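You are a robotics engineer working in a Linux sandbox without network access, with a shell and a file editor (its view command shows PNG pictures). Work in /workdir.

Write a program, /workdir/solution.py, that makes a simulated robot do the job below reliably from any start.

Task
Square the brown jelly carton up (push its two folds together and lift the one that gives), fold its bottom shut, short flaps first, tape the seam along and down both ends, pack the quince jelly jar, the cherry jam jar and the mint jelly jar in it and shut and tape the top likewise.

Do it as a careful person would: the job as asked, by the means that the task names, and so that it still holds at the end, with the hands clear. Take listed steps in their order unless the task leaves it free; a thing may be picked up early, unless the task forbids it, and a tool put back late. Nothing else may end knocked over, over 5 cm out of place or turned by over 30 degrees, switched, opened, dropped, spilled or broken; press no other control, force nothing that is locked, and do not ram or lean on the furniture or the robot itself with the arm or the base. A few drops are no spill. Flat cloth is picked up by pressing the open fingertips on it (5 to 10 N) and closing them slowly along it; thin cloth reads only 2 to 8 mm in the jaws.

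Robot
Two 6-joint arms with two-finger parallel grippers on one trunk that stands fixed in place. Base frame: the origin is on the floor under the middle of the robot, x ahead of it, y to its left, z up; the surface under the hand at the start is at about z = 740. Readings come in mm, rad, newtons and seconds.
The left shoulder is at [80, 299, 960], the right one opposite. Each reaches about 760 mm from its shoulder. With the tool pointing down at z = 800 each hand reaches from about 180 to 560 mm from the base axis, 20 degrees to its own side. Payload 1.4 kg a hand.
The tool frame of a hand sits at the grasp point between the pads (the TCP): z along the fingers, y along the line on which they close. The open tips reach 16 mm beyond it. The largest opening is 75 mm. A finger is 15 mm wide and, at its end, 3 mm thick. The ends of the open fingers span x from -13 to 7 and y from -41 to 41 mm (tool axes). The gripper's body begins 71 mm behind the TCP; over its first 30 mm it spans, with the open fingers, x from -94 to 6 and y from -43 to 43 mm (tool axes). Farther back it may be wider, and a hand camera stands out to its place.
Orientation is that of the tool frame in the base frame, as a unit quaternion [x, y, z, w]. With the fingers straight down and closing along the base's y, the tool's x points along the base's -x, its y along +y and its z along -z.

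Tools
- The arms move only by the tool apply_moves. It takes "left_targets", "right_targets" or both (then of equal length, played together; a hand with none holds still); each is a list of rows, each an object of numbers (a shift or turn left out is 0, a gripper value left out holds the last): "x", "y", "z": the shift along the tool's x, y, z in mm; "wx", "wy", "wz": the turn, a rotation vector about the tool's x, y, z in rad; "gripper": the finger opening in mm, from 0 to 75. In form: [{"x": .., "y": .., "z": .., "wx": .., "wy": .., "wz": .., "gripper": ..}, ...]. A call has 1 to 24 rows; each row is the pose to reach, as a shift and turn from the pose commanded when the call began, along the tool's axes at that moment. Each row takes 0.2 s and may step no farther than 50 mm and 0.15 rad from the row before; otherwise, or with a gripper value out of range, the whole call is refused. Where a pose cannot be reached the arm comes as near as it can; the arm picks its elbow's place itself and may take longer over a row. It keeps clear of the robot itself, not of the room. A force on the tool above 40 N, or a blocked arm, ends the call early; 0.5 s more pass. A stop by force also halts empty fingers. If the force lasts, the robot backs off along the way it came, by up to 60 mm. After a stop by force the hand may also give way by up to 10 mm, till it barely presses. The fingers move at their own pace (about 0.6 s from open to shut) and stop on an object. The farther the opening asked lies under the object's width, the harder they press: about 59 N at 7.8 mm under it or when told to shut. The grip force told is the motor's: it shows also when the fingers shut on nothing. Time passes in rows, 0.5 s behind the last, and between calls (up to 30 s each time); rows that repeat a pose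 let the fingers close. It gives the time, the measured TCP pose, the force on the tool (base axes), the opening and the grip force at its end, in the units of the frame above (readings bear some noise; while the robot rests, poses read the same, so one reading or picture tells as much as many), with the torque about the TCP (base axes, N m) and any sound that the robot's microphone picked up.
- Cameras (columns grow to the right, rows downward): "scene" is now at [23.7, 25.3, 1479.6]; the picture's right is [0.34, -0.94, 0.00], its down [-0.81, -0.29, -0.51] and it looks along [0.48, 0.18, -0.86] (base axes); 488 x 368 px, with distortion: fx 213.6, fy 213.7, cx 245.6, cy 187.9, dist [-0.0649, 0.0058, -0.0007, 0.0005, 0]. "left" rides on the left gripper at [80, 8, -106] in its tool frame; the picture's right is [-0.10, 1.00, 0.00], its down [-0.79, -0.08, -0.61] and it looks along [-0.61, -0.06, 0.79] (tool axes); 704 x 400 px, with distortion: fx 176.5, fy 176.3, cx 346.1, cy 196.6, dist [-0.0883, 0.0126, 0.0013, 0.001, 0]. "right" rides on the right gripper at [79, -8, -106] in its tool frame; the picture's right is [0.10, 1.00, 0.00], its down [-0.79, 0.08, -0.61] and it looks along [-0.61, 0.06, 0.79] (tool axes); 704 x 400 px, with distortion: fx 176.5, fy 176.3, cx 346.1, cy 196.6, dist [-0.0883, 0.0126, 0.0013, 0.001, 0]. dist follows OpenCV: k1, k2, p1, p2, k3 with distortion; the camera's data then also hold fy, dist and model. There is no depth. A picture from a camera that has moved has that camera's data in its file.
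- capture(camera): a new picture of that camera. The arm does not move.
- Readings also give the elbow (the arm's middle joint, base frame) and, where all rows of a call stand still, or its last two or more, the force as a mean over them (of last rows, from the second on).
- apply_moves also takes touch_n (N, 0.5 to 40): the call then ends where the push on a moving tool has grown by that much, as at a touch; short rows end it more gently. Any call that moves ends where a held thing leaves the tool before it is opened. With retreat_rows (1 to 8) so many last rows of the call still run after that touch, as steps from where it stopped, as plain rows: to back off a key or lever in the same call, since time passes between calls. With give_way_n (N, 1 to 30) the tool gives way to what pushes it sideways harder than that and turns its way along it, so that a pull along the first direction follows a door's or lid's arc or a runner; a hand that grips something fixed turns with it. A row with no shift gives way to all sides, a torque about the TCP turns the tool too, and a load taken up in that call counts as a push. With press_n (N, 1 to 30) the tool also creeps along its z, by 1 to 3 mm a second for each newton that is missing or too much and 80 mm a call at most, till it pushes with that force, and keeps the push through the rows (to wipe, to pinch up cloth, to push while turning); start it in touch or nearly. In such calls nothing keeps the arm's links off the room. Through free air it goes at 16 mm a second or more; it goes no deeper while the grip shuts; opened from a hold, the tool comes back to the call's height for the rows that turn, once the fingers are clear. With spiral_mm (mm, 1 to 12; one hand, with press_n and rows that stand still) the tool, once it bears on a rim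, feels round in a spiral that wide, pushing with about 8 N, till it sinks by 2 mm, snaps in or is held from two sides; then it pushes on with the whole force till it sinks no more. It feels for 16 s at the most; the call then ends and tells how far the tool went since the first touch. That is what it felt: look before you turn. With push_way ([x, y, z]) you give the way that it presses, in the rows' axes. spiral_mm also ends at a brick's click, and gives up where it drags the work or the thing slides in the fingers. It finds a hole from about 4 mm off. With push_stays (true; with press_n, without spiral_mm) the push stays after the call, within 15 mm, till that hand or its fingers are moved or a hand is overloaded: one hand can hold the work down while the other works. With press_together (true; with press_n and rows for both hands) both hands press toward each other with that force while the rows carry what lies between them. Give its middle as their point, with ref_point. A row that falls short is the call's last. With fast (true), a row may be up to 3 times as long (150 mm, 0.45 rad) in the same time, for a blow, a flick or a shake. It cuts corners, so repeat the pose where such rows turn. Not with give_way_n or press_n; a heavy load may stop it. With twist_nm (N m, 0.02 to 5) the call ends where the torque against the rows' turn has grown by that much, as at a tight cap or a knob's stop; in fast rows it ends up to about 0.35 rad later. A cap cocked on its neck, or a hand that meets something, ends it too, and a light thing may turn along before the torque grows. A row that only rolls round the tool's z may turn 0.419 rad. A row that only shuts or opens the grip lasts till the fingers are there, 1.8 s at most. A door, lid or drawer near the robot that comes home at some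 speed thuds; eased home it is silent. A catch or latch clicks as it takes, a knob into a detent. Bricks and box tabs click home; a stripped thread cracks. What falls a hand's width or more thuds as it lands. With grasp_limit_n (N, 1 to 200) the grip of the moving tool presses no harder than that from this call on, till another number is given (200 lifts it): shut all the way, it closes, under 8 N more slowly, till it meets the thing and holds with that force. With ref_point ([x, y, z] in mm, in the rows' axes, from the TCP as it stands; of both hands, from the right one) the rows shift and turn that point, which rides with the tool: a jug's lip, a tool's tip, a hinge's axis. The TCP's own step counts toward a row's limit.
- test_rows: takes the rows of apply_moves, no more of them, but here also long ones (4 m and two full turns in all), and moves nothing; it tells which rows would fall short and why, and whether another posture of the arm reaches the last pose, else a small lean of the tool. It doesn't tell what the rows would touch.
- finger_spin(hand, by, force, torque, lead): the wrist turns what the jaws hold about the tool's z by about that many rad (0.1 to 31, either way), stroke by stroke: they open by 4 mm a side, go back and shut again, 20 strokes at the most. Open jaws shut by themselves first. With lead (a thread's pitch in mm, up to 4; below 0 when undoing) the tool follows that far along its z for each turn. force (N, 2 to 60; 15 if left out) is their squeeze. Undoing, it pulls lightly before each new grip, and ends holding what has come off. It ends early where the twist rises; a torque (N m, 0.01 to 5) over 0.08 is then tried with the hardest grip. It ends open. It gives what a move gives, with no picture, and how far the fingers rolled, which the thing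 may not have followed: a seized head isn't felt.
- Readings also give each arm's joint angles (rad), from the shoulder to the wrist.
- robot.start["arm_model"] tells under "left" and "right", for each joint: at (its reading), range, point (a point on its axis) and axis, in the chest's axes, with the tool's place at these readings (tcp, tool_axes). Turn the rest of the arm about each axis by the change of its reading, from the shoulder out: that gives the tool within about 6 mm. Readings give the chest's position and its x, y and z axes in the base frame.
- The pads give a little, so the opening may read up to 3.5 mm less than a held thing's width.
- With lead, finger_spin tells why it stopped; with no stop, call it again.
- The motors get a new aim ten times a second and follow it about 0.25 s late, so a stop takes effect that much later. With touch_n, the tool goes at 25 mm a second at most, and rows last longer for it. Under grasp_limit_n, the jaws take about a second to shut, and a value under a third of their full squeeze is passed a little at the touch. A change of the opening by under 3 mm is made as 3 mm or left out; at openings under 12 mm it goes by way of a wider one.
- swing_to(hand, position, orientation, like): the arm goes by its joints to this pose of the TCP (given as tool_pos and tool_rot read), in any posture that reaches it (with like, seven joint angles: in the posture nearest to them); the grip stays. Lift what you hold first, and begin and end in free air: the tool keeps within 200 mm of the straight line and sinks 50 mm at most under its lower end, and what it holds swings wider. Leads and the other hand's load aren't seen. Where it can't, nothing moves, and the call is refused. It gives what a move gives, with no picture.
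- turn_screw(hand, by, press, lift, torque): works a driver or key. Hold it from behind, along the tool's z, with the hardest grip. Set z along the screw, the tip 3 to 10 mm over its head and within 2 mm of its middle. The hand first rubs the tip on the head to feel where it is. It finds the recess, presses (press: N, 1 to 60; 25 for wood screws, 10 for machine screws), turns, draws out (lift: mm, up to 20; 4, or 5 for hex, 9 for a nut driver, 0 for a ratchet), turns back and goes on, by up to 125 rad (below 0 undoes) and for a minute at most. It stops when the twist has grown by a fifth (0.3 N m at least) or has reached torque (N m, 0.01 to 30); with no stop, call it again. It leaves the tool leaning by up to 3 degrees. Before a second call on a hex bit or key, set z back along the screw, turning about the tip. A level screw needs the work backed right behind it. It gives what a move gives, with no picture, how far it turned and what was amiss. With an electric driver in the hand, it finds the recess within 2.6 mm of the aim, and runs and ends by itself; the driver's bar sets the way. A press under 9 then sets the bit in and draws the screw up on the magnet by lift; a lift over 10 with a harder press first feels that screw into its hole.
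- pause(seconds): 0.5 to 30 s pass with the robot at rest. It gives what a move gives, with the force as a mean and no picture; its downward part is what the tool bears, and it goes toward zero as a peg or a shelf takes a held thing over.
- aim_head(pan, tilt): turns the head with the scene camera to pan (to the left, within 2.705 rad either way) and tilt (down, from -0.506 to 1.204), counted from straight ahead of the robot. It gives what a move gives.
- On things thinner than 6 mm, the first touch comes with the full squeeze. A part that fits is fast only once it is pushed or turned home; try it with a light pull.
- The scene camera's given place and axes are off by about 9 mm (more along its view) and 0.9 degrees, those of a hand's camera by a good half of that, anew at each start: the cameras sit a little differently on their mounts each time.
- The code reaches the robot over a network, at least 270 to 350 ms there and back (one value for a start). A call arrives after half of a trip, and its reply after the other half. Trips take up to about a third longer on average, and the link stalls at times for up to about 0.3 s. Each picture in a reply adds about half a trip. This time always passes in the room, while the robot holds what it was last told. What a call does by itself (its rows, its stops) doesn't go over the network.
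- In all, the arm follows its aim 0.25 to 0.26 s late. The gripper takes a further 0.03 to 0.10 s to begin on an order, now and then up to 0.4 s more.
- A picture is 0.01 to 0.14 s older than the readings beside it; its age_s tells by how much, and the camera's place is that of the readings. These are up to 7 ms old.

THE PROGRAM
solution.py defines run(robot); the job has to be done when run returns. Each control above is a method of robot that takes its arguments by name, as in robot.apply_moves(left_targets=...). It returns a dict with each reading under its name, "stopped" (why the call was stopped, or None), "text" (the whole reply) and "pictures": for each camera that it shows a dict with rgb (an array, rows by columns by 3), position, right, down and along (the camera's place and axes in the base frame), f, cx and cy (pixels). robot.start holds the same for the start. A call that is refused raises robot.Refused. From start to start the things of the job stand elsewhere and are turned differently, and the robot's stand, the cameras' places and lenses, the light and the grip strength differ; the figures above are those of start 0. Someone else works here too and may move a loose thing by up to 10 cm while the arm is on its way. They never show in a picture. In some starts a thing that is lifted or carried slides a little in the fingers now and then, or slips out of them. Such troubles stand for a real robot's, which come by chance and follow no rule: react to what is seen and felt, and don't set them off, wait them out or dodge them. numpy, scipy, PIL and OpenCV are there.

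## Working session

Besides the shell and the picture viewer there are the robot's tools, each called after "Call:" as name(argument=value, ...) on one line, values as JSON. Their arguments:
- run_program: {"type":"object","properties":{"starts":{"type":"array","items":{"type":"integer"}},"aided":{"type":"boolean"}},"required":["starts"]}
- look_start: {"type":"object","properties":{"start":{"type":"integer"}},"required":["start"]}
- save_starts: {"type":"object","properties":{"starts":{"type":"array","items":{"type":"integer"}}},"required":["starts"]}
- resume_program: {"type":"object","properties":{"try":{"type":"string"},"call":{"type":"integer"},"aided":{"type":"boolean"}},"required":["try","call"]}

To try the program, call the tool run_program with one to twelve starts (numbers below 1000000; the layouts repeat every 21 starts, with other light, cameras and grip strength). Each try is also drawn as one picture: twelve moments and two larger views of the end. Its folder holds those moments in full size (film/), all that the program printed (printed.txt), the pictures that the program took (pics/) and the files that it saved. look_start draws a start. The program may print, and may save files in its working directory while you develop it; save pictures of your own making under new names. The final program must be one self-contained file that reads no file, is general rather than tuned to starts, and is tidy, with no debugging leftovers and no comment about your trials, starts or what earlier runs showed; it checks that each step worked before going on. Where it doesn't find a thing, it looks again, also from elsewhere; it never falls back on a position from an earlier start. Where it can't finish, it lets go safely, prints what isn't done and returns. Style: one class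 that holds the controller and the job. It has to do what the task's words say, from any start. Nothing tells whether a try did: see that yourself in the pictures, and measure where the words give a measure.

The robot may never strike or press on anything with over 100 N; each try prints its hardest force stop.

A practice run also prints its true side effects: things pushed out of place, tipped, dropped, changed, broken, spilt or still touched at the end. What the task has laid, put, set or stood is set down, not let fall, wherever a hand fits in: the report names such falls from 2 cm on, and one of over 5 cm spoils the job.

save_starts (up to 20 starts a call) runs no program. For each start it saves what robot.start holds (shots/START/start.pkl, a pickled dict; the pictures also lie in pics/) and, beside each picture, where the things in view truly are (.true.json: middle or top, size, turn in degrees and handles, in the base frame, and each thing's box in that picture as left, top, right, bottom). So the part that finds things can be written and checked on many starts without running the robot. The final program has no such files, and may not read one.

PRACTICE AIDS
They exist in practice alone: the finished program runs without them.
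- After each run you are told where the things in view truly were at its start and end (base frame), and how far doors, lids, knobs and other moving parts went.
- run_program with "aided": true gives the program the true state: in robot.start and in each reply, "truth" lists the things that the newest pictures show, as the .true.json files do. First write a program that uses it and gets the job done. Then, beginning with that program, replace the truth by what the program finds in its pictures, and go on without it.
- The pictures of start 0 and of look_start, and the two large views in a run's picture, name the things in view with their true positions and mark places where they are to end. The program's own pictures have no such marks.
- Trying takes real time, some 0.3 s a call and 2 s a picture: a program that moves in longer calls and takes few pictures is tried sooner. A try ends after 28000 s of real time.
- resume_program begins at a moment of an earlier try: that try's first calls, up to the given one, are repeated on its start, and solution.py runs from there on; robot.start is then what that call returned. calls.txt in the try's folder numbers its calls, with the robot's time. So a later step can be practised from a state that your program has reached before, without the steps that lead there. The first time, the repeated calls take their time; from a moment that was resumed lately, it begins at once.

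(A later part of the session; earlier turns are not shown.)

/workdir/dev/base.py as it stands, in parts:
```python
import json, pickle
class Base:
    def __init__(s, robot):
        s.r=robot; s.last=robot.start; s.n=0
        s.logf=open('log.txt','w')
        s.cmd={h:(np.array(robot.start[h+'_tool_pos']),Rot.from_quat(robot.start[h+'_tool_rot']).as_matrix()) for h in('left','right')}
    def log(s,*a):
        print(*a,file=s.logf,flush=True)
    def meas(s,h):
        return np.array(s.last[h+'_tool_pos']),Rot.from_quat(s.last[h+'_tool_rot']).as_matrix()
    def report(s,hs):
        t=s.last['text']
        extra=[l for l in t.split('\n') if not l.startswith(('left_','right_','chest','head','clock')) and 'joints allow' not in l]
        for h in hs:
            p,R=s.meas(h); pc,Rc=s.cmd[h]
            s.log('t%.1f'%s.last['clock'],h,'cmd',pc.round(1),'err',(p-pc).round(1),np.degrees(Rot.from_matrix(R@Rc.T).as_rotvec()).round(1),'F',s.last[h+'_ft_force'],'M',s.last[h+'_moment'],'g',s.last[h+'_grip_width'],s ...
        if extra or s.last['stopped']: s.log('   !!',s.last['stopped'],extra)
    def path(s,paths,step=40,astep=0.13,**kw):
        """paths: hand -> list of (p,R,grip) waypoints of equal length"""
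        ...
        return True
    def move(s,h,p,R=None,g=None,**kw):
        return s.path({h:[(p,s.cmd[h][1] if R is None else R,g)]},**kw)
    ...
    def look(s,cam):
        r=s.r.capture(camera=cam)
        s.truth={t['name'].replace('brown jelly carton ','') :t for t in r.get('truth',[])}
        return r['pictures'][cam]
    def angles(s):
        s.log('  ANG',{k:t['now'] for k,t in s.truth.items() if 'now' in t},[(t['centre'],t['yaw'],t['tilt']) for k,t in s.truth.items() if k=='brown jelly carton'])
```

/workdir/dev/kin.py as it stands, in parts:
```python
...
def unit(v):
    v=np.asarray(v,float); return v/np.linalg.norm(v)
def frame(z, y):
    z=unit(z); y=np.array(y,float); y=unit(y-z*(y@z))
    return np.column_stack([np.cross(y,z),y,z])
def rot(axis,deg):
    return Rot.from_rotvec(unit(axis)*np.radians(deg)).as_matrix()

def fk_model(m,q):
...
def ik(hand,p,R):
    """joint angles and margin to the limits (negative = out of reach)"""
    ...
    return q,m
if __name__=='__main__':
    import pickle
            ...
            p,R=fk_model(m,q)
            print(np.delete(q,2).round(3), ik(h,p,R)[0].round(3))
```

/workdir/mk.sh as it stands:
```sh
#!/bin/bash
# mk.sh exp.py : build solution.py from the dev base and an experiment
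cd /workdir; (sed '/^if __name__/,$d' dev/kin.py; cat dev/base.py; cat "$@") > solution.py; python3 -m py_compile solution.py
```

View /workdir/tmp/m.png

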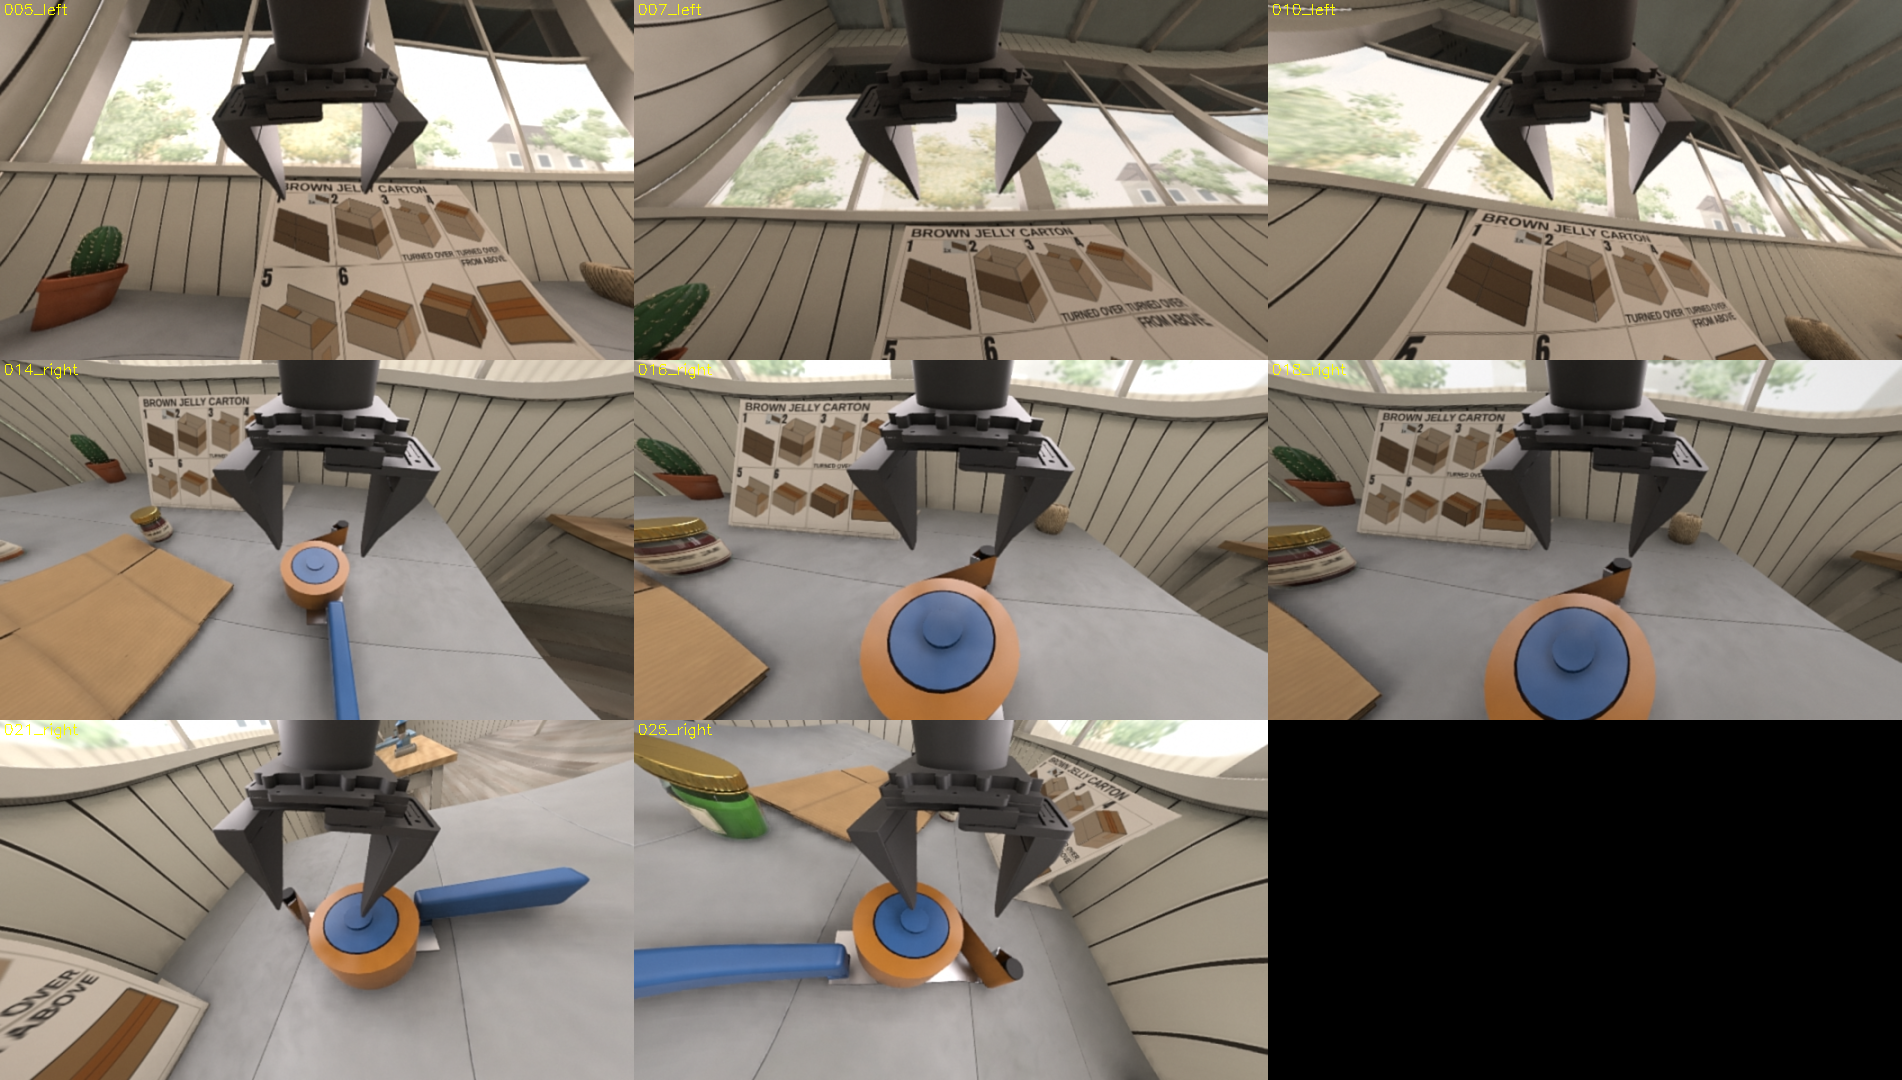

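```bash
cd /workdir; ./v.py 004 2 4.5 025_right:300,200,480,320 016_right:300,190,480,310 021_right:270,160,450,280 014_right:270,160,450,280; cp tmp/m.png tmp/m1.png;  ./v.py 004 1 3.2 005_left:250,190,660,400 
```

```text
/workdir/runs/004_start6 4 (1080, 1620, 3)
/workdir/runs/004_start6 1 (672, 1312, 3)
```

View /workdir/tmp/m1.png

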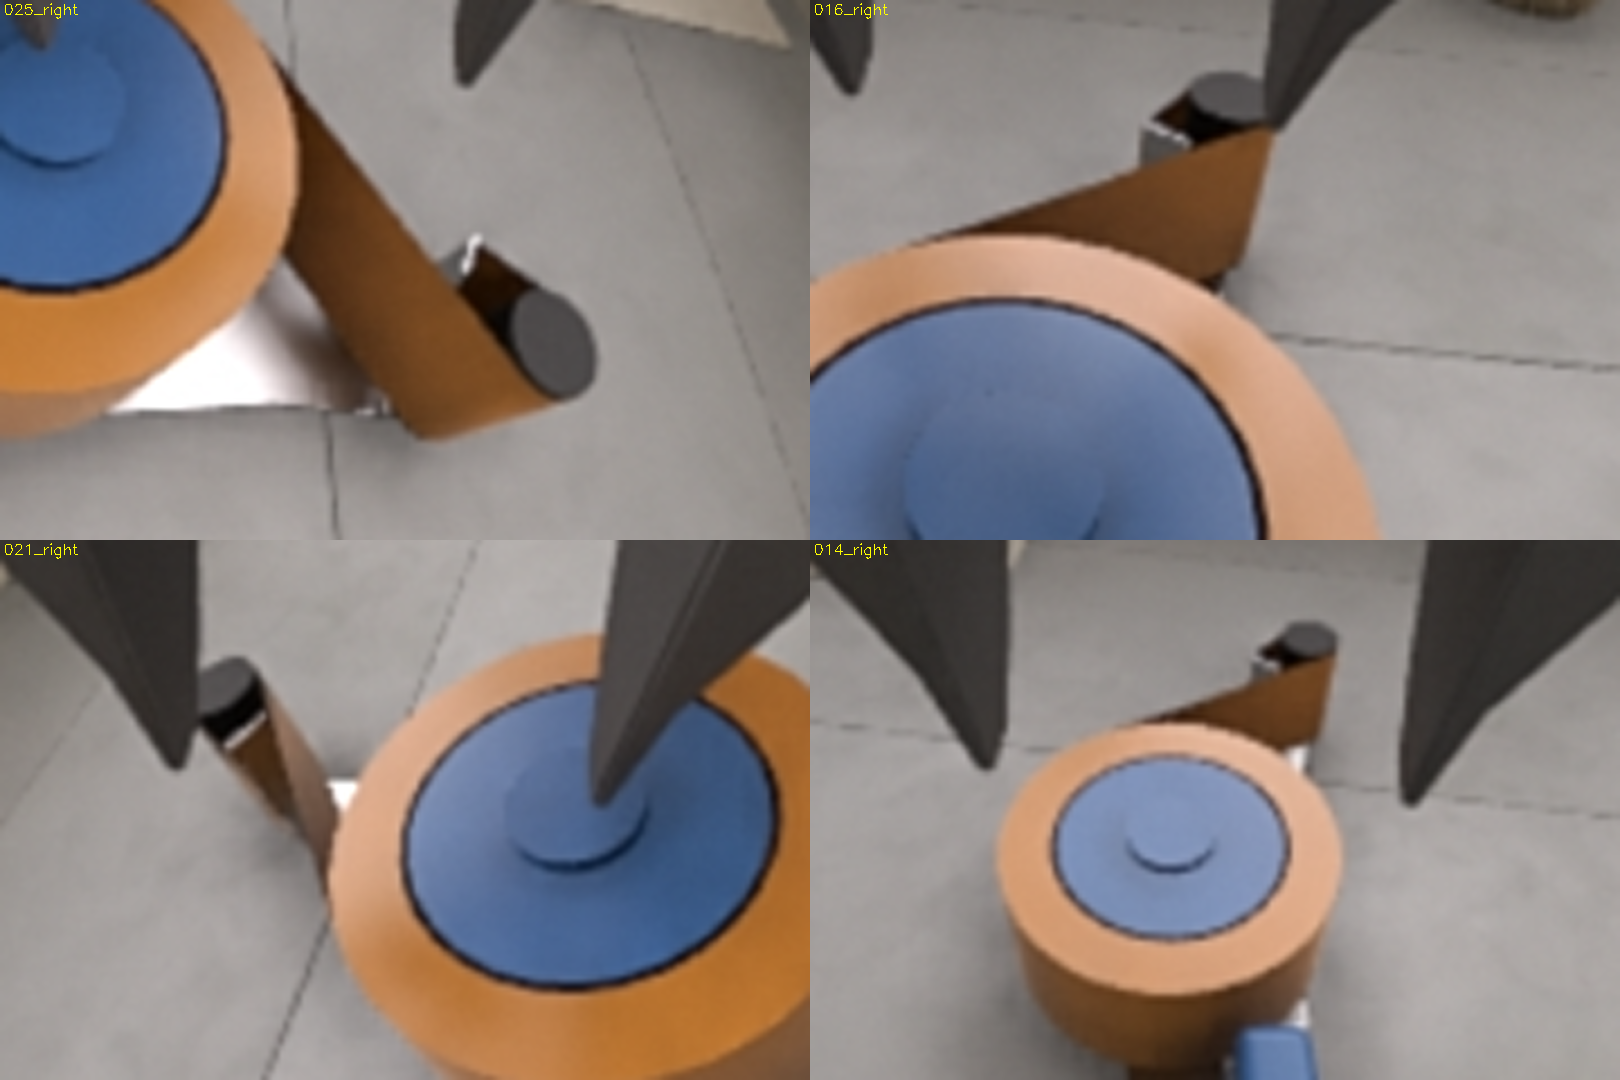

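View /workdir/tmp/m.png

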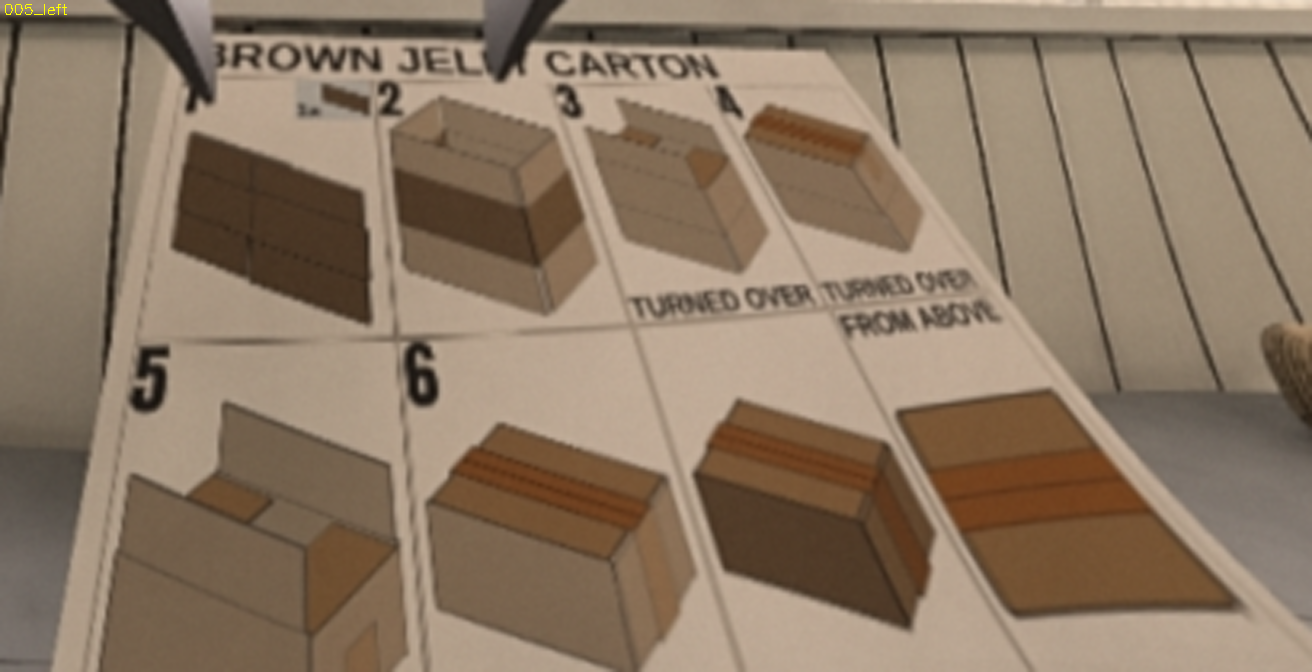

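```bash
cd /workdir; python3 - <<'EOF'
s=open('dev/base.py').read()
s=s.replace('''class Base:
    def __init__(s, robot):
        s.r=robot;''','''class Rec:
    def __init__(s,robot):
        s._r=robot; s.start=robot.start; s.Refused=robot.Refused; s._f=open('calls.pkl','wb'); s.n=0
        s._dump('start',{},robot.start)
    def _dump(s,name,kw,r):
        pickle.dump((name,kw,r),s._f); s._f.flush()
    def __getattr__(s,name):
        def f(**kw):
            r=getattr(s._r,name)(**kw); s.n+=1; s._dump(name,kw,r); return r
        return f
class Base:
    def __init__(s, robot):
        robot=Rec(robot)
        s.r=robot;''')
s=s.replace("s.log('t%.1f'%s.last['clock'],h,","s.log('#%d t%.1f'%(s.r.n,s.last['clock']),h[0],")
s=s.replace('''        if extra or''','''        s.take(s.last)
        if extra or''')
s=s.replace('''        s.truth={t['name'].replace('brown jelly carton ','') :t for t in r.get('truth',[])}
''','''        s.take(r)
''')
s=s.replace('''    def angles(s):
        s.log('  ANG',{k:t['now'] for k,t in s.truth.items() if 'now' in t},''','''    def take(s,r):
        s.truth={t['name'].replace('brown jelly carton ','') :t for t in r.get('truth',[])}
    def angles(s):
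        s.log('  ANG',' '.join('%s=%d'%(''.join(w[0] for w in k.split()),t['now']) for k,t in sorted(s.truth.items()) if 'now' in t),''')
open('dev/base.py','w').write(s)
EOF
cat > dev/e2.py <<'EOF'
def run(robot):
    c=Base(robot)
    robot.aim_head(pan=0,tilt=1.0)
    yaw=np.radians(-104); u=np.array([np.cos(yaw),np.sin(yaw),0]); Z=np.array([0,0,1.]); w=np.cross(Z,u)
    o=np.array([478,25,740.])
    def pose(s,tilt):
        t=np.radians(tilt); z=s*u*np.sin(t)-Z*np.cos(t); x=-w
        return np.column_stack([x,np.cross(z,x),z])
    RL=pose(1,40); RR=pose(-1,40)
    def tcp(tip,R): return tip-16*R[:,2]
    for h,R,p in(('left',RL,o-125*u),('right',RR,o+275*u)):
        c.log(h,ik(h,tcp(p,R),R))
    c.path({'left':[(tcp(o-125*u+120*Z,RL),RL,0),(tcp(o-125*u+25*Z,RL),RL,0)],'right':[(tcp(o+275*u+120*Z,RR),RR,0),(tcp(o+275*u+25*Z,RR),RR,0)]})
    c.look('scene'); c.angles(); c.look('left'); c.look('right')
    for z in(15,10,5,0,-5):
        c.path({'left':[(tcp(o-125*u+z*Z,RL),RL,0)],'right':[(tcp(o+275*u+z*Z,RR),RR,0)]})
    c.look('left'); c.look('right')
    for d in(10,15,20,25,30):
        c.path({'left':[(tcp(o-(125-d)*u-2*Z,RL),RL,0)],'right':[(tcp(o+(275-d)*u,RR),RR,0)]}); c.angles()
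    c.look('scene'); c.angles(); c.look('left'); c.look('right')
    for a in(3,6,10,20,30):
        t=np.radians(a)
        c.path({'right':[(tcp(o+110*u+135*(u*np.cos(t)+Z*np.sin(t)),RR),RR,0)]}); c.angles()
    c.look('scene'); c.angles(); c.look('left'); c.look('right')
EOF
./mk.sh dev/e2.py
```

```text
(no output)
```

Call:
run_program(starts=[6], aided=true)

```text
start 6: the program ran to its end; ended at 25 s after 28 calls; force stops 0; side effects: quince jar is still touched; picture: runs/005_start6/film.png
truly, at the start (base frame, mm): quince jelly jar middle [517.0, 249.0, 776.0], turned 7.0 degrees; brown jelly carton inside top [435.0, 36.0, 818.0], turned -104.0 degrees; cherry jam jar middle [635.0, -6.0, 776.0], turned -33.0 degrees; mint jelly jar middle [336.0, -267.0, 776.0], turned -78.0 degrees; brown jelly carton back bottom flap middle [356.0, -99.0, 751.0], turned to 0.0 degrees (shut 90.0, open 0.0); brown jelly carton left bottom flap middle [404.0, 80.0, 748.0], turned to 0.0 degrees (shut 90.0, open 0.0); brown jelly carton back wall middle [442.0, -121.0, 751.0], turned to 178.0 degrees (shut 90.0, open 0.0); brown jelly carton front bottom flap middle [392.0, 46.0, 742.0], turned to 0.0 degrees (shut 90.0, open 0.0); brown jelly carton left wall middle [487.0, 59.0, 748.0], turned to 2.0 degrees (shut 90.0, open 0.0); brown jelly carton back top flap middle [528.0, -142.0, 751.0], turned to 0.0 degrees (shut 90.0, open 0.0); brown jelly carton left top flap middle [569.0, 38.0, 748.0], turned to 0.0 degrees (shut 90.0, open 0.0); blue tape gun middle [539.0, -406.0, 769.0], turned 10.0 degrees
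truly, at the end (base frame, mm): brown jelly carton middle [481.0, 43.0, 742.0], turned -105.0 degrees; quince jelly jar middle [518.0, 225.0, 782.0], turned 3.0 degrees; brown jelly carton inside top [438.0, 54.0, 818.0], turned -105.0 degrees; cherry jam jar middle [635.0, -6.0, 776.0], turned -33.0 degrees; mint jelly jar middle [336.0, -267.0, 776.0], turned -78.0 degrees; brown jelly carton left wall middle [490.0, 77.0, 748.0], turned to 2.0 degrees (shut 90.0, open 0.0); brown jelly carton left top flap middle [572.0, 56.0, 748.0], turned to 0.0 degrees (shut 90.0, open 0.0); brown jelly carton right wall middle [434.0, -136.0, 744.0], turned to 2.0 degrees (shut 90.0, open 0.0); brown jelly carton left bottom flap middle [407.0, 99.0, 748.0], turned to 0.0 degrees (shut 90.0, open 0.0); brown jelly carton front top flap middle [567.0, 21.0, 742.0], turned to 0.0 degrees (shut 90.0, open 0.0); brown jelly carton back wall middle [443.0, -102.0, 751.0], turned to 178.0 degrees (shut 90.0, open 0.0); brown jelly carton right top flap middle [517.0, -157.0, 744.0], turned to -0.0 degrees (shut 90.0, open 0.0); brown jelly carton front bottom flap middle [395.0, 66.0, 742.0], turned to 0.0 degrees (shut 90.0, open 0.0); brown jelly carton right bottom flap middle [352.0, -115.0, 744.0], turned to -0.0 degrees (shut 90.0, open 0.0); brown jelly carton back top flap middle [529.0, -124.0, 751.0], turned to 0.0 degrees (shut 90.0, open 0.0); brown jelly carton back bottom flap middle [357.0, -80.0, 751.0], turned to 0.0 degrees (shut 90.0, open 0.0)
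truly, parts that move: brown jelly carton back bottom flap turns from 90 (shut) to 0 (open) degrees: 0 at the start, 0 to 0 on the way, 0 at the end; brown jelly carton left bottom flap turns from 90 (shut) to 0 (open) degrees: 0 at the start, 0 to 0 on the way, 0 at the end; brown jelly carton back wall turns from 90 (shut) to 0 (open) degrees: 178 at the start, 178 to 178 on the way, 178 at the end; brown jelly carton front bottom flap turns from 90 (shut) to 0 (open) degrees: 0 at the start, 0 to 0 on the way, 0 at the end; brown jelly carton left wall turns from 90 (shut) to 0 (open) degrees: 2 at the start, 2 to 2 on the way, 2 at the end; brown jelly carton back top flap turns from 90 (shut) to 0 (open) degrees: 0 at the start, 0 to 0 on the way, 0 at the end; brown jelly carton left top flap turns from 90 (shut) to 0 (open) degrees: 0 at the start, 0 to 0 on the way, 0 at the end; brown jelly carton front top flap turns from 90 (shut) to 0 (open) degrees: 0 at the start, 0 to 0 on the way, 0 at the end
```

```bash
cd /workdir; cat $(ls -d runs/* | tail -1)/log.txt; ./v.py L 3 0.9 '*'
```

```text
left (array([ 0.09742459,  1.44536987,  0.52526891,  1.29318029,  0.88167081,
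       -0.19083363]), np.float64(0.24281970992441604))
right (array([-0.17882512,  0.78341927,  1.90303198,  0.40025728,  0.87446375,
        0.08544562]), np.float64(0.8394637515126144))
#1 t3.4 l cmd [510.7 156.3 777.3] err [-9.4 -0.6 99.1] [ 1.5 -0.5  0.8] F [-10.5, -0.6, 0.2] M [0.07, -0.04, 0.01] g 0.0 36.2
#1 t3.4 r cmd [ 409.  -251.8  777.3] err [-3.7  1.3 94.8] [-0.4  0.3  0. ] F [-2.3, 1.0, -0.4] M [-0.02, 0.04, -0.07] g 0.0 35.1
   !! None ['left hand out of reach, approached as far as the arm can: row 6 (row 6: joint 4 at its end (1 is at the shoulder); short by 10.0 mm and 0.035 rad)']
  ANG bbf=0 btf=0 bw=178 fbf=0 lbf=0 ltf=0 lw=2 []
#5 t6.3 l cmd [510.7 156.3 767.3] err [ 2.2 -1.2 15.9] [-0.3 -0.3  0.4] F [-9.5, -0.2, 5.0] M [0.4, -0.16, 0.09] g 0.0 35.6
#5 t6.3 r cmd [ 409.  -251.8  767.3] err [6.5 0.4 1.6] [ 0.  -0.2  0. ] F [-1.2, 0.7, 1.5] M [0.0, 0.04, 0.02] g 0.0 35.0
#6 t7.3 l cmd [510.7 156.3 762.3] err [ 0.7 -2.4 20.7] [-0.4  0.5  0.4] F [-5.3, 0.4, 6.6] M [0.48, -0.17, 0.05] g 0.0 35.7
#6 t7.3 r cmd [ 409.  -251.8  762.3] err [6.2 0.  2.2] [ 0.1 -0.4  0. ] F [2.6, -0.6, 0.0] M [-0.02, 0.17, -0.05] g 0.0 34.9
#7 t8.3 l cmd [510.7 156.3 757.3] err [ 0.9 -2.2 25.6] [-0.3  0.6  0.6] F [-3.6, 0.2, 8.3] M [0.56, -0.22, 0.03] g 0.0 35.9
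#7 t8.3 r cmd [ 409.  -251.8  757.3] err [5.6 0.2 2.1] [ 0.3 -0.2  0. ] F [-1.3, 0.2, 0.1] M [-0.02, 0.04, -0.04] g 0.0 34.7
#8 t9.5 l cmd [510.7 156.3 752.3] err [ 1.7 -2.9 31.1] [-0.7  0.6  0.9] F [5.5, 0.4, 7.7] M [0.81, -0.18, 0.03] g 0.0 35.4
#8 t9.5 r cmd [ 409.  -251.8  752.3] err [5.2 0.4 4.7] [ 0.3 -0.2  0. ] F [-0.6, -0.5, 2.0] M [-0.05, -0.02, 0.01] g 0.0 34.8
#9 t10.5 l cmd [510.7 156.3 747.3] err [ 1.2 -3.4 35.5] [-0.7  0.9  1. ] F [-0.2, 1.8, 11.5] M [0.86, -0.16, 0.06] g 0.0 35.8
#9 t10.5 r cmd [ 409.  -251.8  747.3] err [5.1 0.6 9.3] [ 0.6 -0.2 -0.1] F [-2.6, -0.4, 4.3] M [-0.09, -0.02, -0.02] g 0.0 34.5
#12 t12.5 l cmd [508.3 146.6 750.3] err [ 5.9 -0.8 33.8] [-1.1  0.1  1.5] F [7.3, 0.9, 8.6] M [0.85, -0.12, -0.05] g 0.0 36.0
#12 t12.5 r cmd [ 411.4 -242.1  752.3] err [ 4.7 -4.7  5. ] [ 0.6  0.  -0.8] F [-0.5, -2.4, 2.5] M [0.02, 0.01, -0.01] g 0.0 34.6
  ANG bbf=0 btf=0 bw=178 fbf=0 lbf=0 ltf=0 lw=2 rbf=0 [([478.0, 25.0, 742.0], -104.0, 0)]
#13 t13.6 l cmd [507.1 141.7 750.3] err [ 8.2 -2.5 33.2] [-1.3 -0.8  1.3] F [5.5, 0.1, 8.9] M [0.88, -0.1, -0.09] g 0.0 36.3
#13 t13.6 r cmd [ 412.6 -237.3  752.3] err [ 5.4 -6.5  4.8] [ 0.5 -0.  -0.9] F [1.2, -5.8, 5.2] M [0.01, 0.05, 0.01] g 0.0 34.9
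  ANG bbf=0 btf=0 bw=178 fbf=0 lbf=0 ltf=0 lw=2 rbf=0 [([478.0, 25.0, 742.0], -104.0, 0)]
#14 t14.6 l cmd [505.9 136.9 750.3] err [11.  -6.7 32.8] [-2.  -1.8  0.9] F [4.7, -0.9, 7.8] M [0.71, -0.03, -0.13] g 0.0 35.9
#14 t14.6 r cmd [ 413.8 -232.4  752.3] err [ 6.3 -7.1  5. ] [ 0.3 -0.4 -0.8] F [-1.0, -3.8, 3.4] M [-0.06, 0.03, -0.01] g 0.0 35.3
  ANG bbf=0 btf=0 bw=178 fbf=0 lbf=0 ltf=0 lw=2 rbf=0 [([478.0, 25.0, 742.0], -104.0, 0)]
#15 t15.7 l cmd [504.7 132.  750.3] err [ 10.8 -10.7  30.9] [-2.5 -2.   0.5] F [4.1, -1.9, 8.3] M [0.68, -0.04, -0.11] g 0.0 35.8
#15 t15.7 r cmd [ 415.  -227.6  752.3] err [ 6.4 -9.5  5.2] [ 0.4 -0.2 -1.2] F [1.8, -6.9, 6.4] M [-0.04, 0.02, 0.05] g 0.0 34.7
  ANG bbf=0 btf=0 bw=178 fbf=0 lbf=0 ltf=0 lw=2 rbf=0 [([478.0, 26.0, 742.0], -104.0, 0)]
#16 t16.7 l cmd [503.5 127.2 750.3] err [  6.4 -15.9  27. ] [-2.9 -1.4 -0.2] F [1.2, -2.4, 5.9] M [0.57, -0.1, -0.08] g 0.0 35.9
#16 t16.7 r cmd [ 416.2 -222.7  752.3] err [ 7.3 -8.2  5.4] [ 0.  -0.7 -0.9] F [0.8, -4.6, 2.3] M [0.0, 0.03, 0.04] g 0.0 35.3
  ANG bbf=0 btf=0 bw=178 fbf=0 lbf=0 ltf=0 lw=2 rbf=0 [([479.0, 33.0, 742.0], -104.0, 0)]
  ANG bbf=0 btf=0 bw=178 fbf=0 lbf=0 ltf=0 lw=2 rbf=0 [([479.0, 33.0, 742.0], -104.0, 0)]
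#20 t19.1 r cmd [ 416.3 -222.5  759.3] err [ 5.8 -2.1 -1. ] [ 0.1 -0.5 -0. ] F [2.2, -0.4, -1.4] M [-0.04, -0.04, -0.01] g 0.0 35.5
  ANG bbf=0 btf=0 bw=178 fbf=0 ftf=0 lbf=0 ltf=0 lw=2 [([481.0, 39.0, 742.0], -104.0, 0)]
#21 t20.1 r cmd [ 416.4 -222.   766.4] err [ 3.8 -1.  -3.3] [ 0.2 -0.2  0. ] F [2.9, -1.3, -2.5] M [-0.01, -0.02, 0.04] g 0.0 34.6
  ANG bbf=0 btf=0 bw=178 fbf=0 ftf=0 lbf=0 ltf=0 lw=2 [([480.0, 41.0, 743.0], -105.0, 1)]
#22 t21.2 r cmd [ 416.7 -220.7  775.7] err [ 4.1 -1.3 -2.7] [ 0.2 -0.3 -0. ] F [1.1, 0.4, -1.0] M [-0.05, -0.06, 0.03] g 0.0 35.0
  ANG bbf=0 btf=0 bw=178 fbf=0 ftf=0 lbf=0 ltf=0 lw=2 [([481.0, 43.0, 742.0], -105.0, 0)]
#23 t22.2 r cmd [ 418.2 -214.8  798.4] err [ 3.3 -1.6 -2.5] [ 0.2 -0.5  0. ] F [2.3, 0.6, -1.0] M [-0.02, -0.04, 0.04] g 0.0 35.2
  ANG bbf=0 btf=0 bw=178 fbf=0 ftf=0 lbf=0 ltf=0 lw=2 [([481.0, 43.0, 742.0], -105.0, 0)]
#24 t23.4 r cmd [ 420.6 -205.2  819.8] err [ 1.  -1.  -3.3] [0.6 0.1 0. ] F [2.4, -0.9, -2.3] M [0.03, -0.09, 0.03] g 0.0 34.8
  ANG bbf=0 btf=0 bw=178 fbf=0 ftf=0 lbf=0 ltf=0 lw=2 [([481.0, 43.0, 742.0], -105.0, 0)]
  ANG bbf=0 btf=0 bw=178 fbf=0 ftf=0 lbf=0 ltf=0 lw=2 [([481.0, 43.0, 742.0], -105.0, 0)]
/workdir/runs/005_start6 11 (1440, 1902, 3)
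```

View /workdir/tmp/m.png

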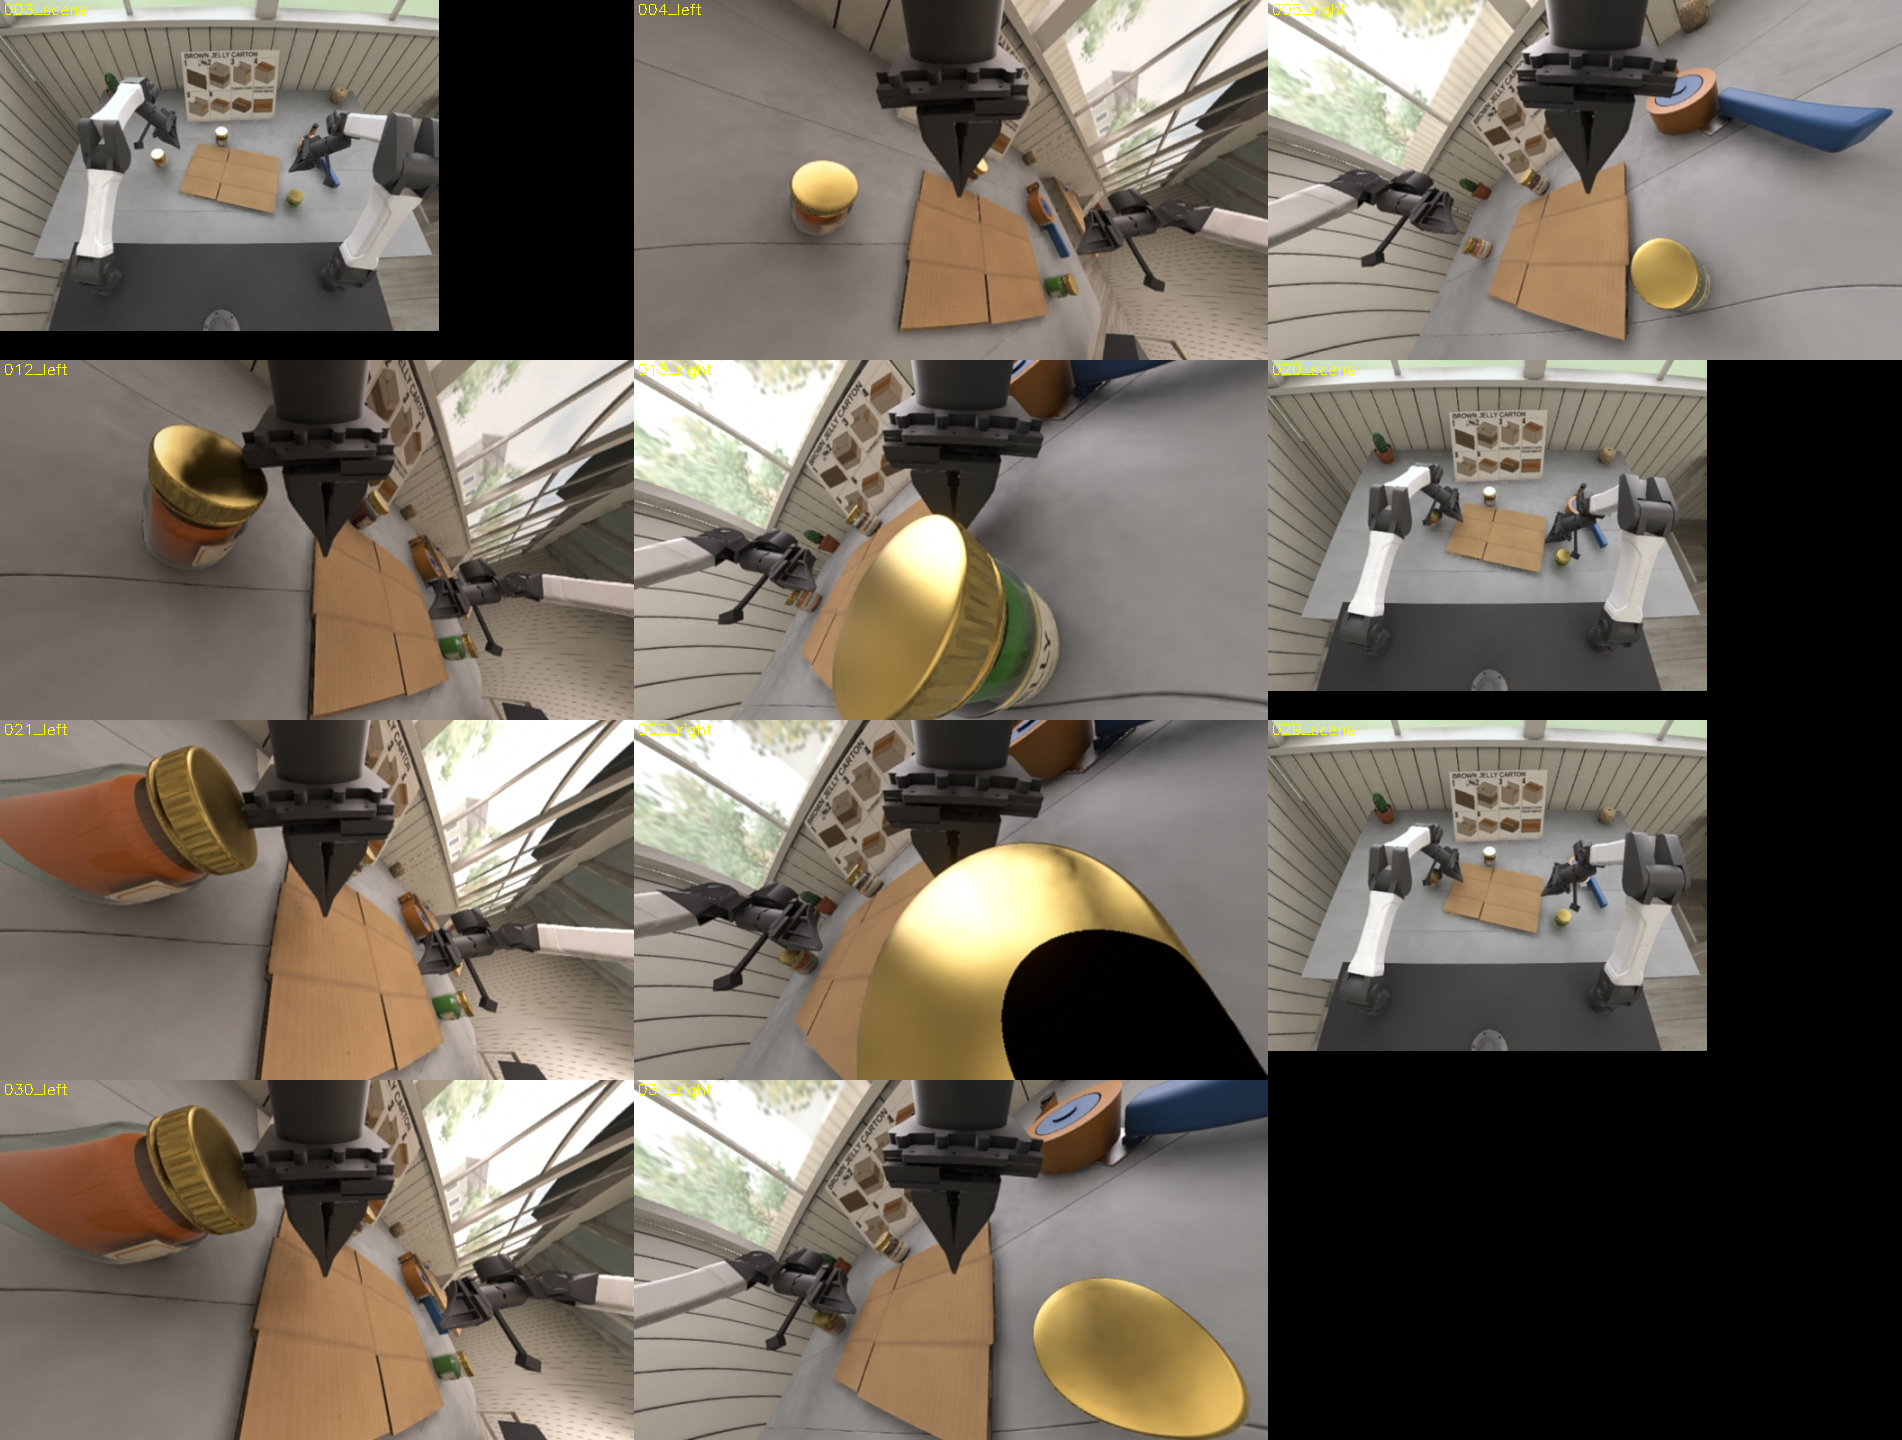

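```bash
cd /workdir; cat > dev/an.py <<'EOF'
import sys,pickle,glob,numpy as np
sys.path.insert(0,'/workdir/dev')
from kin import *
np.set_printoptions(precision=3,suppress=True,linewidth=170)
def rundir(n):
    return sorted(glob.glob('/workdir/runs/%s*'%n))[-1] if n!='L' else sorted(glob.glob('/workdir/runs/*'),key=lambda x:int(x.split('/')[-1].split('_')[0]))[-1]
def load(n):
    out=[]; f=open(rundir(n)+'/calls.pkl','rb')
    while True:
        try: out.append(pickle.load(f))
        except EOFError: return out
def jac(m,q):
    p0,R0=fk_model(m,q); J=[]
    for i in(0,1,3,4,5,6):
        d=np.array(q,float); d[i]+=1e-5; p,R=fk_model(m,d)
        J.append(np.r_[(p-p0)/1000,Rot.from_matrix(R@R0.T).as_rotvec()]/1e-5)
    return np.array(J).T
def pose(r,h): return np.array(r[h+'_tool_pos']),Rot.from_quat(r[h+'_tool_rot']).as_matrix()
EOF
python3 - <<'EOF'
import sys; sys.path.insert(0,'/workdir/dev')
from an import *
C=load('005'); st=C[0][2]
for h in('left','right'):
    cmd=pose(st,h); k=0; X=[];Y=[]
    for name,kw,r in C[1:]:
        if name!='apply_moves' or h+'_targets' not in kw: continue
        row=kw[h+'_targets'][-1]
        cmd=(cmd[0]+cmd[1]@[row['x'],row['y'],row['z']],cmd[1]@Rot.from_rotvec([row['wx'],row['wy'],row['wz']]).as_matrix())
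        if 'out of reach' in r['text']: cmd=pose(r,h); continue
        q=np.array(r[h+'_joint angles']); J=jac(st['arm_model'][h],q)
        tau=J.T@np.r_[r[h+'_ft_force'],r[h+'_moment']]
        dq=ik(h,*pose(r,h))[0]-ik(h,*cmd)[0]
        X.append(dq);Y.append(tau)
        if k%3==0: print(h,dq,tau)
        k+=1
    X=np.array(X);Y=np.array(Y)
    print([np.polyfit(X[:,i],Y[:,i],1).round(2) for i in range(6)], [np.corrcoef(X[:,i],Y[:,i])[0,1].round(2) for i in range(6)])
EOF
```

```text
left [-0.    -0.022 -0.018  0.03  -0.006  0.008] [ 1.381 -0.672  1.061  2.106 -0.14   0.252]
left [ 0.    -0.032 -0.052  0.081 -0.015  0.018] [-1.018 -4.479 -2.696 -0.66   0.092  0.201]
left [-0.005 -0.038 -0.051  0.059 -0.023  0.02 ] [-0.838 -4.968 -2.966 -0.572  0.018  0.194]
left [ 0.017 -0.027 -0.042  0.027 -0.046  0.016] [ 0.931 -2.978 -1.555 -0.019 -0.339  0.195]
[array([84.07, -0.24]), array([141.58,   0.52]), array([92.05,  2.58]), array([-3.34,  0.43]), array([6.09, 0.01]), array([-0.51,  0.23])] [np.float64(0.6), np.float64(0.82), np.float64(0.76), np.float64(-0.08), np.float64(0.49), np.float64(-0.05)]
right [ 0.004  0.01  -0.03   0.014 -0.001  0.005] [ 0.327 -0.195  0.327  0.349 -0.228  0.065]
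right [ 0.002 -0.001 -0.023  0.02  -0.005  0.002] [-0.137 -0.566 -0.099  0.137 -0.104  0.008]
right [-0.019  0.001 -0.025  0.028 -0.009 -0.004] [-2.134 -2.064 -1.493 -0.231  0.117 -0.002]
right [-0.021 -0.006 -0.022  0.019 -0.003 -0.006] [-1.691 -1.009 -0.839 -0.201  0.313 -0.09 ]
right [-0.004  0.017 -0.017 -0.003 -0.004 -0.003] [ 0.089  0.069 -0.315 -0.295  0.104 -0.075]
[array([81.14, -0.04]), array([61.31, -0.91]), array([-12.68,  -0.78]), array([20.17, -0.41]), array([8.23, 0.15]), array([15.25,  0.02])] [np.float64(0.92), np.float64(0.68), np.float64(-0.12), np.float64(0.67), np.float64(0.13), np.float64(0.76)]
```

```bash
cd /workdir; python3 - <<'EOF'
import sys,json; sys.path.insert(0,'/workdir/dev')
from an import *
from collections import defaultdict
D=defaultdict(list); 
sets=[]
for s in range(20):
    T={}
    for c in ['scene','left','right']:
        for t in json.load(open(f'shots/{s}/pics/000_{c}.true.json'))['things']: T[t['name'].replace('brown jelly carton ','')]=t
    sets.append(T)
for T in sets:
    ins=T['inside']; lw=T['left wall']
    yaw=np.radians(ins['yaw'])
    if 'back wall' in T:
        d=np.array(T['back wall']['pivot'])-np.array(lw['centre']); yaw2=np.arctan2(d[1],d[0])
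    R=rot([0,0,1],np.degrees(yaw)); o=np.array(ins['top'])+R@[0,44,0]; o[2]=740
    for n,t in T.items():
        if 'jar' in n or 'gun' in n: continue
        for k in('centre','pivot','top'):
            if k in t: D[n,k].append(R.T@(np.array(t[k])-o))
        if 'handles' in t: D[n,'handle'].append(R.T@(np.array(t['handles'][0])-o))
        if 'axis' in t: D[n,'axis'].append(R.T@np.array(t['axis']))
for k,v in sorted(D.items()): print(k,len(v),np.mean(v,0).round(1))
EOF
```

```text
('back bottom flap', 'axis') 20 [ 1. -0.  0.]
('back bottom flap', 'centre') 20 [150.  -88.4  11. ]
('back bottom flap', 'handle') 20 [ 185.5 -118.3   11. ]
('back bottom flap', 'pivot') 20 [150.  -50.3  11. ]
('back top flap', 'axis') 18 [-1.  0.  0.]
('back top flap', 'centre') 18 [150.3  89.1  11. ]
('back top flap', 'handle') 18 [150.2 118.9  11. ]
('back top flap', 'pivot') 18 [150.1  51.   11. ]
('back wall', 'axis') 19 [-0. -1.  0.]
('back wall', 'centre') 19 [150.2   0.4  11. ]
('back wall', 'pivot') 19 [260.    0.1   9. ]
('brown jelly carton', 'centre') 3 [-0.   0.2  2. ]
('front bottom flap', 'axis') 20 [-1.  0.  0.]
('front bottom flap', 'centre') 20 [ -0.  -88.3   2. ]
('front bottom flap', 'handle') 20 [ -35.7 -117.8    2. ]
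('front bottom flap', 'pivot') 20 [  0.1 -50.    2. ]
('front top flap', 'axis') 6 [1. 0. 0.]
('front top flap', 'centre') 6 [ 0.4 89.4  2. ]
('front top flap', 'handle') 6 [  0.4 119.3   2. ]
('front top flap', 'pivot') 6 [ 0.4 51.1  2. ]
('inside', 'top') 20 [  0. -44.  78.]
('left bottom flap', 'axis') 20 [ 1. -0.  0.]
('left bottom flap', 'centre') 20 [-35.  -84.3   8. ]
('left bottom flap', 'handle') 20 [ -11.1 -114.     9. ]
('left bottom flap', 'pivot') 20 [-35.  -46.1   8. ]
('left top flap', 'axis') 18 [-1.  0. -0.]
('left top flap', 'centre') 18 [-34.8  85.6   8. ]
('left top flap', 'handle') 18 [-34.8 115.3   8. ]
('left top flap', 'pivot') 18 [-34.9  47.4   8. ]
('left wall', 'axis') 20 [-0. -1.  0.]
('left wall', 'centre') 20 [-35.    0.7   8. ]
('left wall', 'pivot') 20 [40.   0.4  9. ]
('right bottom flap', 'axis') 3 [-1.  0. -0.]
('right bottom flap', 'centre') 3 [184.9 -84.7   4. ]
('right bottom flap', 'handle') 3 [ 161.1 -114.     4. ]
('right bottom flap', 'pivot') 3 [185.  -46.3   4. ]
('right wall', 'axis') 1 [ 0. -1.  0.]
('right wall', 'centre') 1 [185.2   0.1   4. ]
('right wall', 'pivot') 1 [109.9   0.1   3. ]
```

```bash
cd /workdir; python3 - <<'EOF'
s=open('dev/kin.py').read()
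s=s.replace("if __name__=='__main__':",'''def fk(hand,q,links=False):
    s=1 if hand=='left' else -1
    az=-s*q[0]; r=np.array([np.cos(az),np.sin(az),0]); n=np.array([-r[1],r[0],0]); up=np.array([0,0,1.])
    way=lambda a: np.sin(a)*r+np.cos(a)*up
    S=np.array([60,300*s,960.1])+20*r; E=S+264*way(q[1]); P=E+np.hypot(245,60)*way(q[1]+q[2]-np.arctan2(60,245))
    d=way(q[1]+q[2]+q[3]); W=P+74*d
    yaw=s*(q[4]-np.pi/2); z=d*np.cos(yaw)+n*np.sin(yaw)
    x0=np.cross(n,d); y0=np.cross(z,x0); roll=-s*q[5]
    x=x0*np.cos(roll)+y0*np.sin(roll)
    p=W+166.2*z+44.2*x; R=np.column_stack([x,np.cross(z,x),z])
    return (p,R,[S,E,P,W]) if links else (p,R)
if __name__=='__main__':''')
s=s.replace("ik(h,p,R)[0].round(3))","(fk(h,np.delete(q,2))[0]-p).round(2),np.abs(fk(h,np.delete(q,2))[1]-R).max().round(4))")
open('dev/kin.py','w').write(s)
s=open('dev/base.py').read()
s=s.replace('''    def move(s,''','''    def joint(s,h,p,R,g=None,**kw):
        q0=ik(h,*s.cmd[h])[0]; q1,m=ik(h,p,R)
        if m<0: s.log('UNREACHABLE',h,p,q1); return False
        n=1
        while True:
            P=[fk(h,q0+(q1-q0)*i/n) for i in range(n+1)]
            if all(np.linalg.norm(a[0]-b[0])<44 and Rot.from_matrix(a[1].T@b[1]).magnitude()<0.14 for a,b in zip(P,P[1:])): break
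            n+=1
        return s.path({h:[(*x,g) for x in P[1:]]},step=48,astep=0.148,**kw)
    def move(s,''')
open('dev/base.py','w').write(s)
EOF
python3 dev/kin.py
cat > dev/e3.py <<'EOF'
def run(robot):
    c=Base(robot); rng=np.random.default_rng(1)
    down=frame([0,0,-1],[0,1,0])
    park={'left':np.array([280,480,1000.]),'right':np.array([280,-480,1000.])}
    c.path({h:[(park[h],down,None)] for h in park})
    c.r.aim_head(pan=0,tilt=1.0); c.look('scene')
    T=c.truth; ins=T['inside']; o=np.array(ins['top'])+rot([0,0,1],ins['yaw'])@[75,44,-70]
    for h,s in(('left',1),('right',-1)):
        k=0
        while k<26:
            p=np.array([rng.uniform(250,600),s*rng.uniform(-100,350),rng.uniform(880,1060)])
            R=Rot.random(random_state=rng).as_matrix()
            q,m=ik(h,p,R)
            cam=p+R@[80,0,-106]; v=R.T@unit(o-cam)
            ang=np.degrees(np.arctan2(-v[0],v[2]))
            if m<0.1 or R[2,2]>-0.1 or abs(v[1])>0.6 or not -10<ang<(10 if abs(v[1])<.4 else 45) or cam[2]<920: continue
            q0=ik(h,*c.cmd[h])[0]; ok=True
            for t in np.linspace(0,1,15):
                pp,RR,L=fk(h,q0+(q-q0)*t,True)
                pts=np.array([pp,L[3],L[2],pp+RR@[80,0,-106],pp+RR@[-94,0,-80]])
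                if pts[:,2].min()<870 or pts[:,0].min()<190 or pts[:,0].max()>720 or (s*pts[:,1]).min()<-200: ok=False
            if not ok: continue
            c.joint(h,p,R); c.r.pause(seconds=0.5); c.look(h); k+=1
        c.move(h,c.cmd[h][0]+[0,0,0]); c.joint(h,park[h],down)
EOF
./mk.sh dev/e3.py
```

```text
[ 0.201 -0.258  1.157  1.844  1.988  0.171] [-0.2  -0.02  0.04] 0.0002
[ 0.294  0.015  1.956  1.033  1.933 -0.403] [-0.17  0.08  0.14] 0.0002
[ 0.294 -0.353  1.682  1.33   1.498 -0.408] [-0.2   0.14  0.08] 0.0002
[-0.312  0.142  1.756  1.414  2.073  0.545] [-0.07 -0.12  0.1 ] 0.0002
[1.045 0.631 1.131 1.049 1.788 0.882] [-0.19  0.05 -0.01] 0.0001
[0.669 0.466 1.676 1.271 1.638 0.678] [-0.18  0.07  0.08] 0.0001
[0.953 0.318 1.632 1.141 1.69  0.44 ] [-0.19 -0.03  0.04] 0.0001
[1.192 0.767 1.618 0.972 1.403 0.507] [-0.17 -0.04  0.11] 0.0001
```

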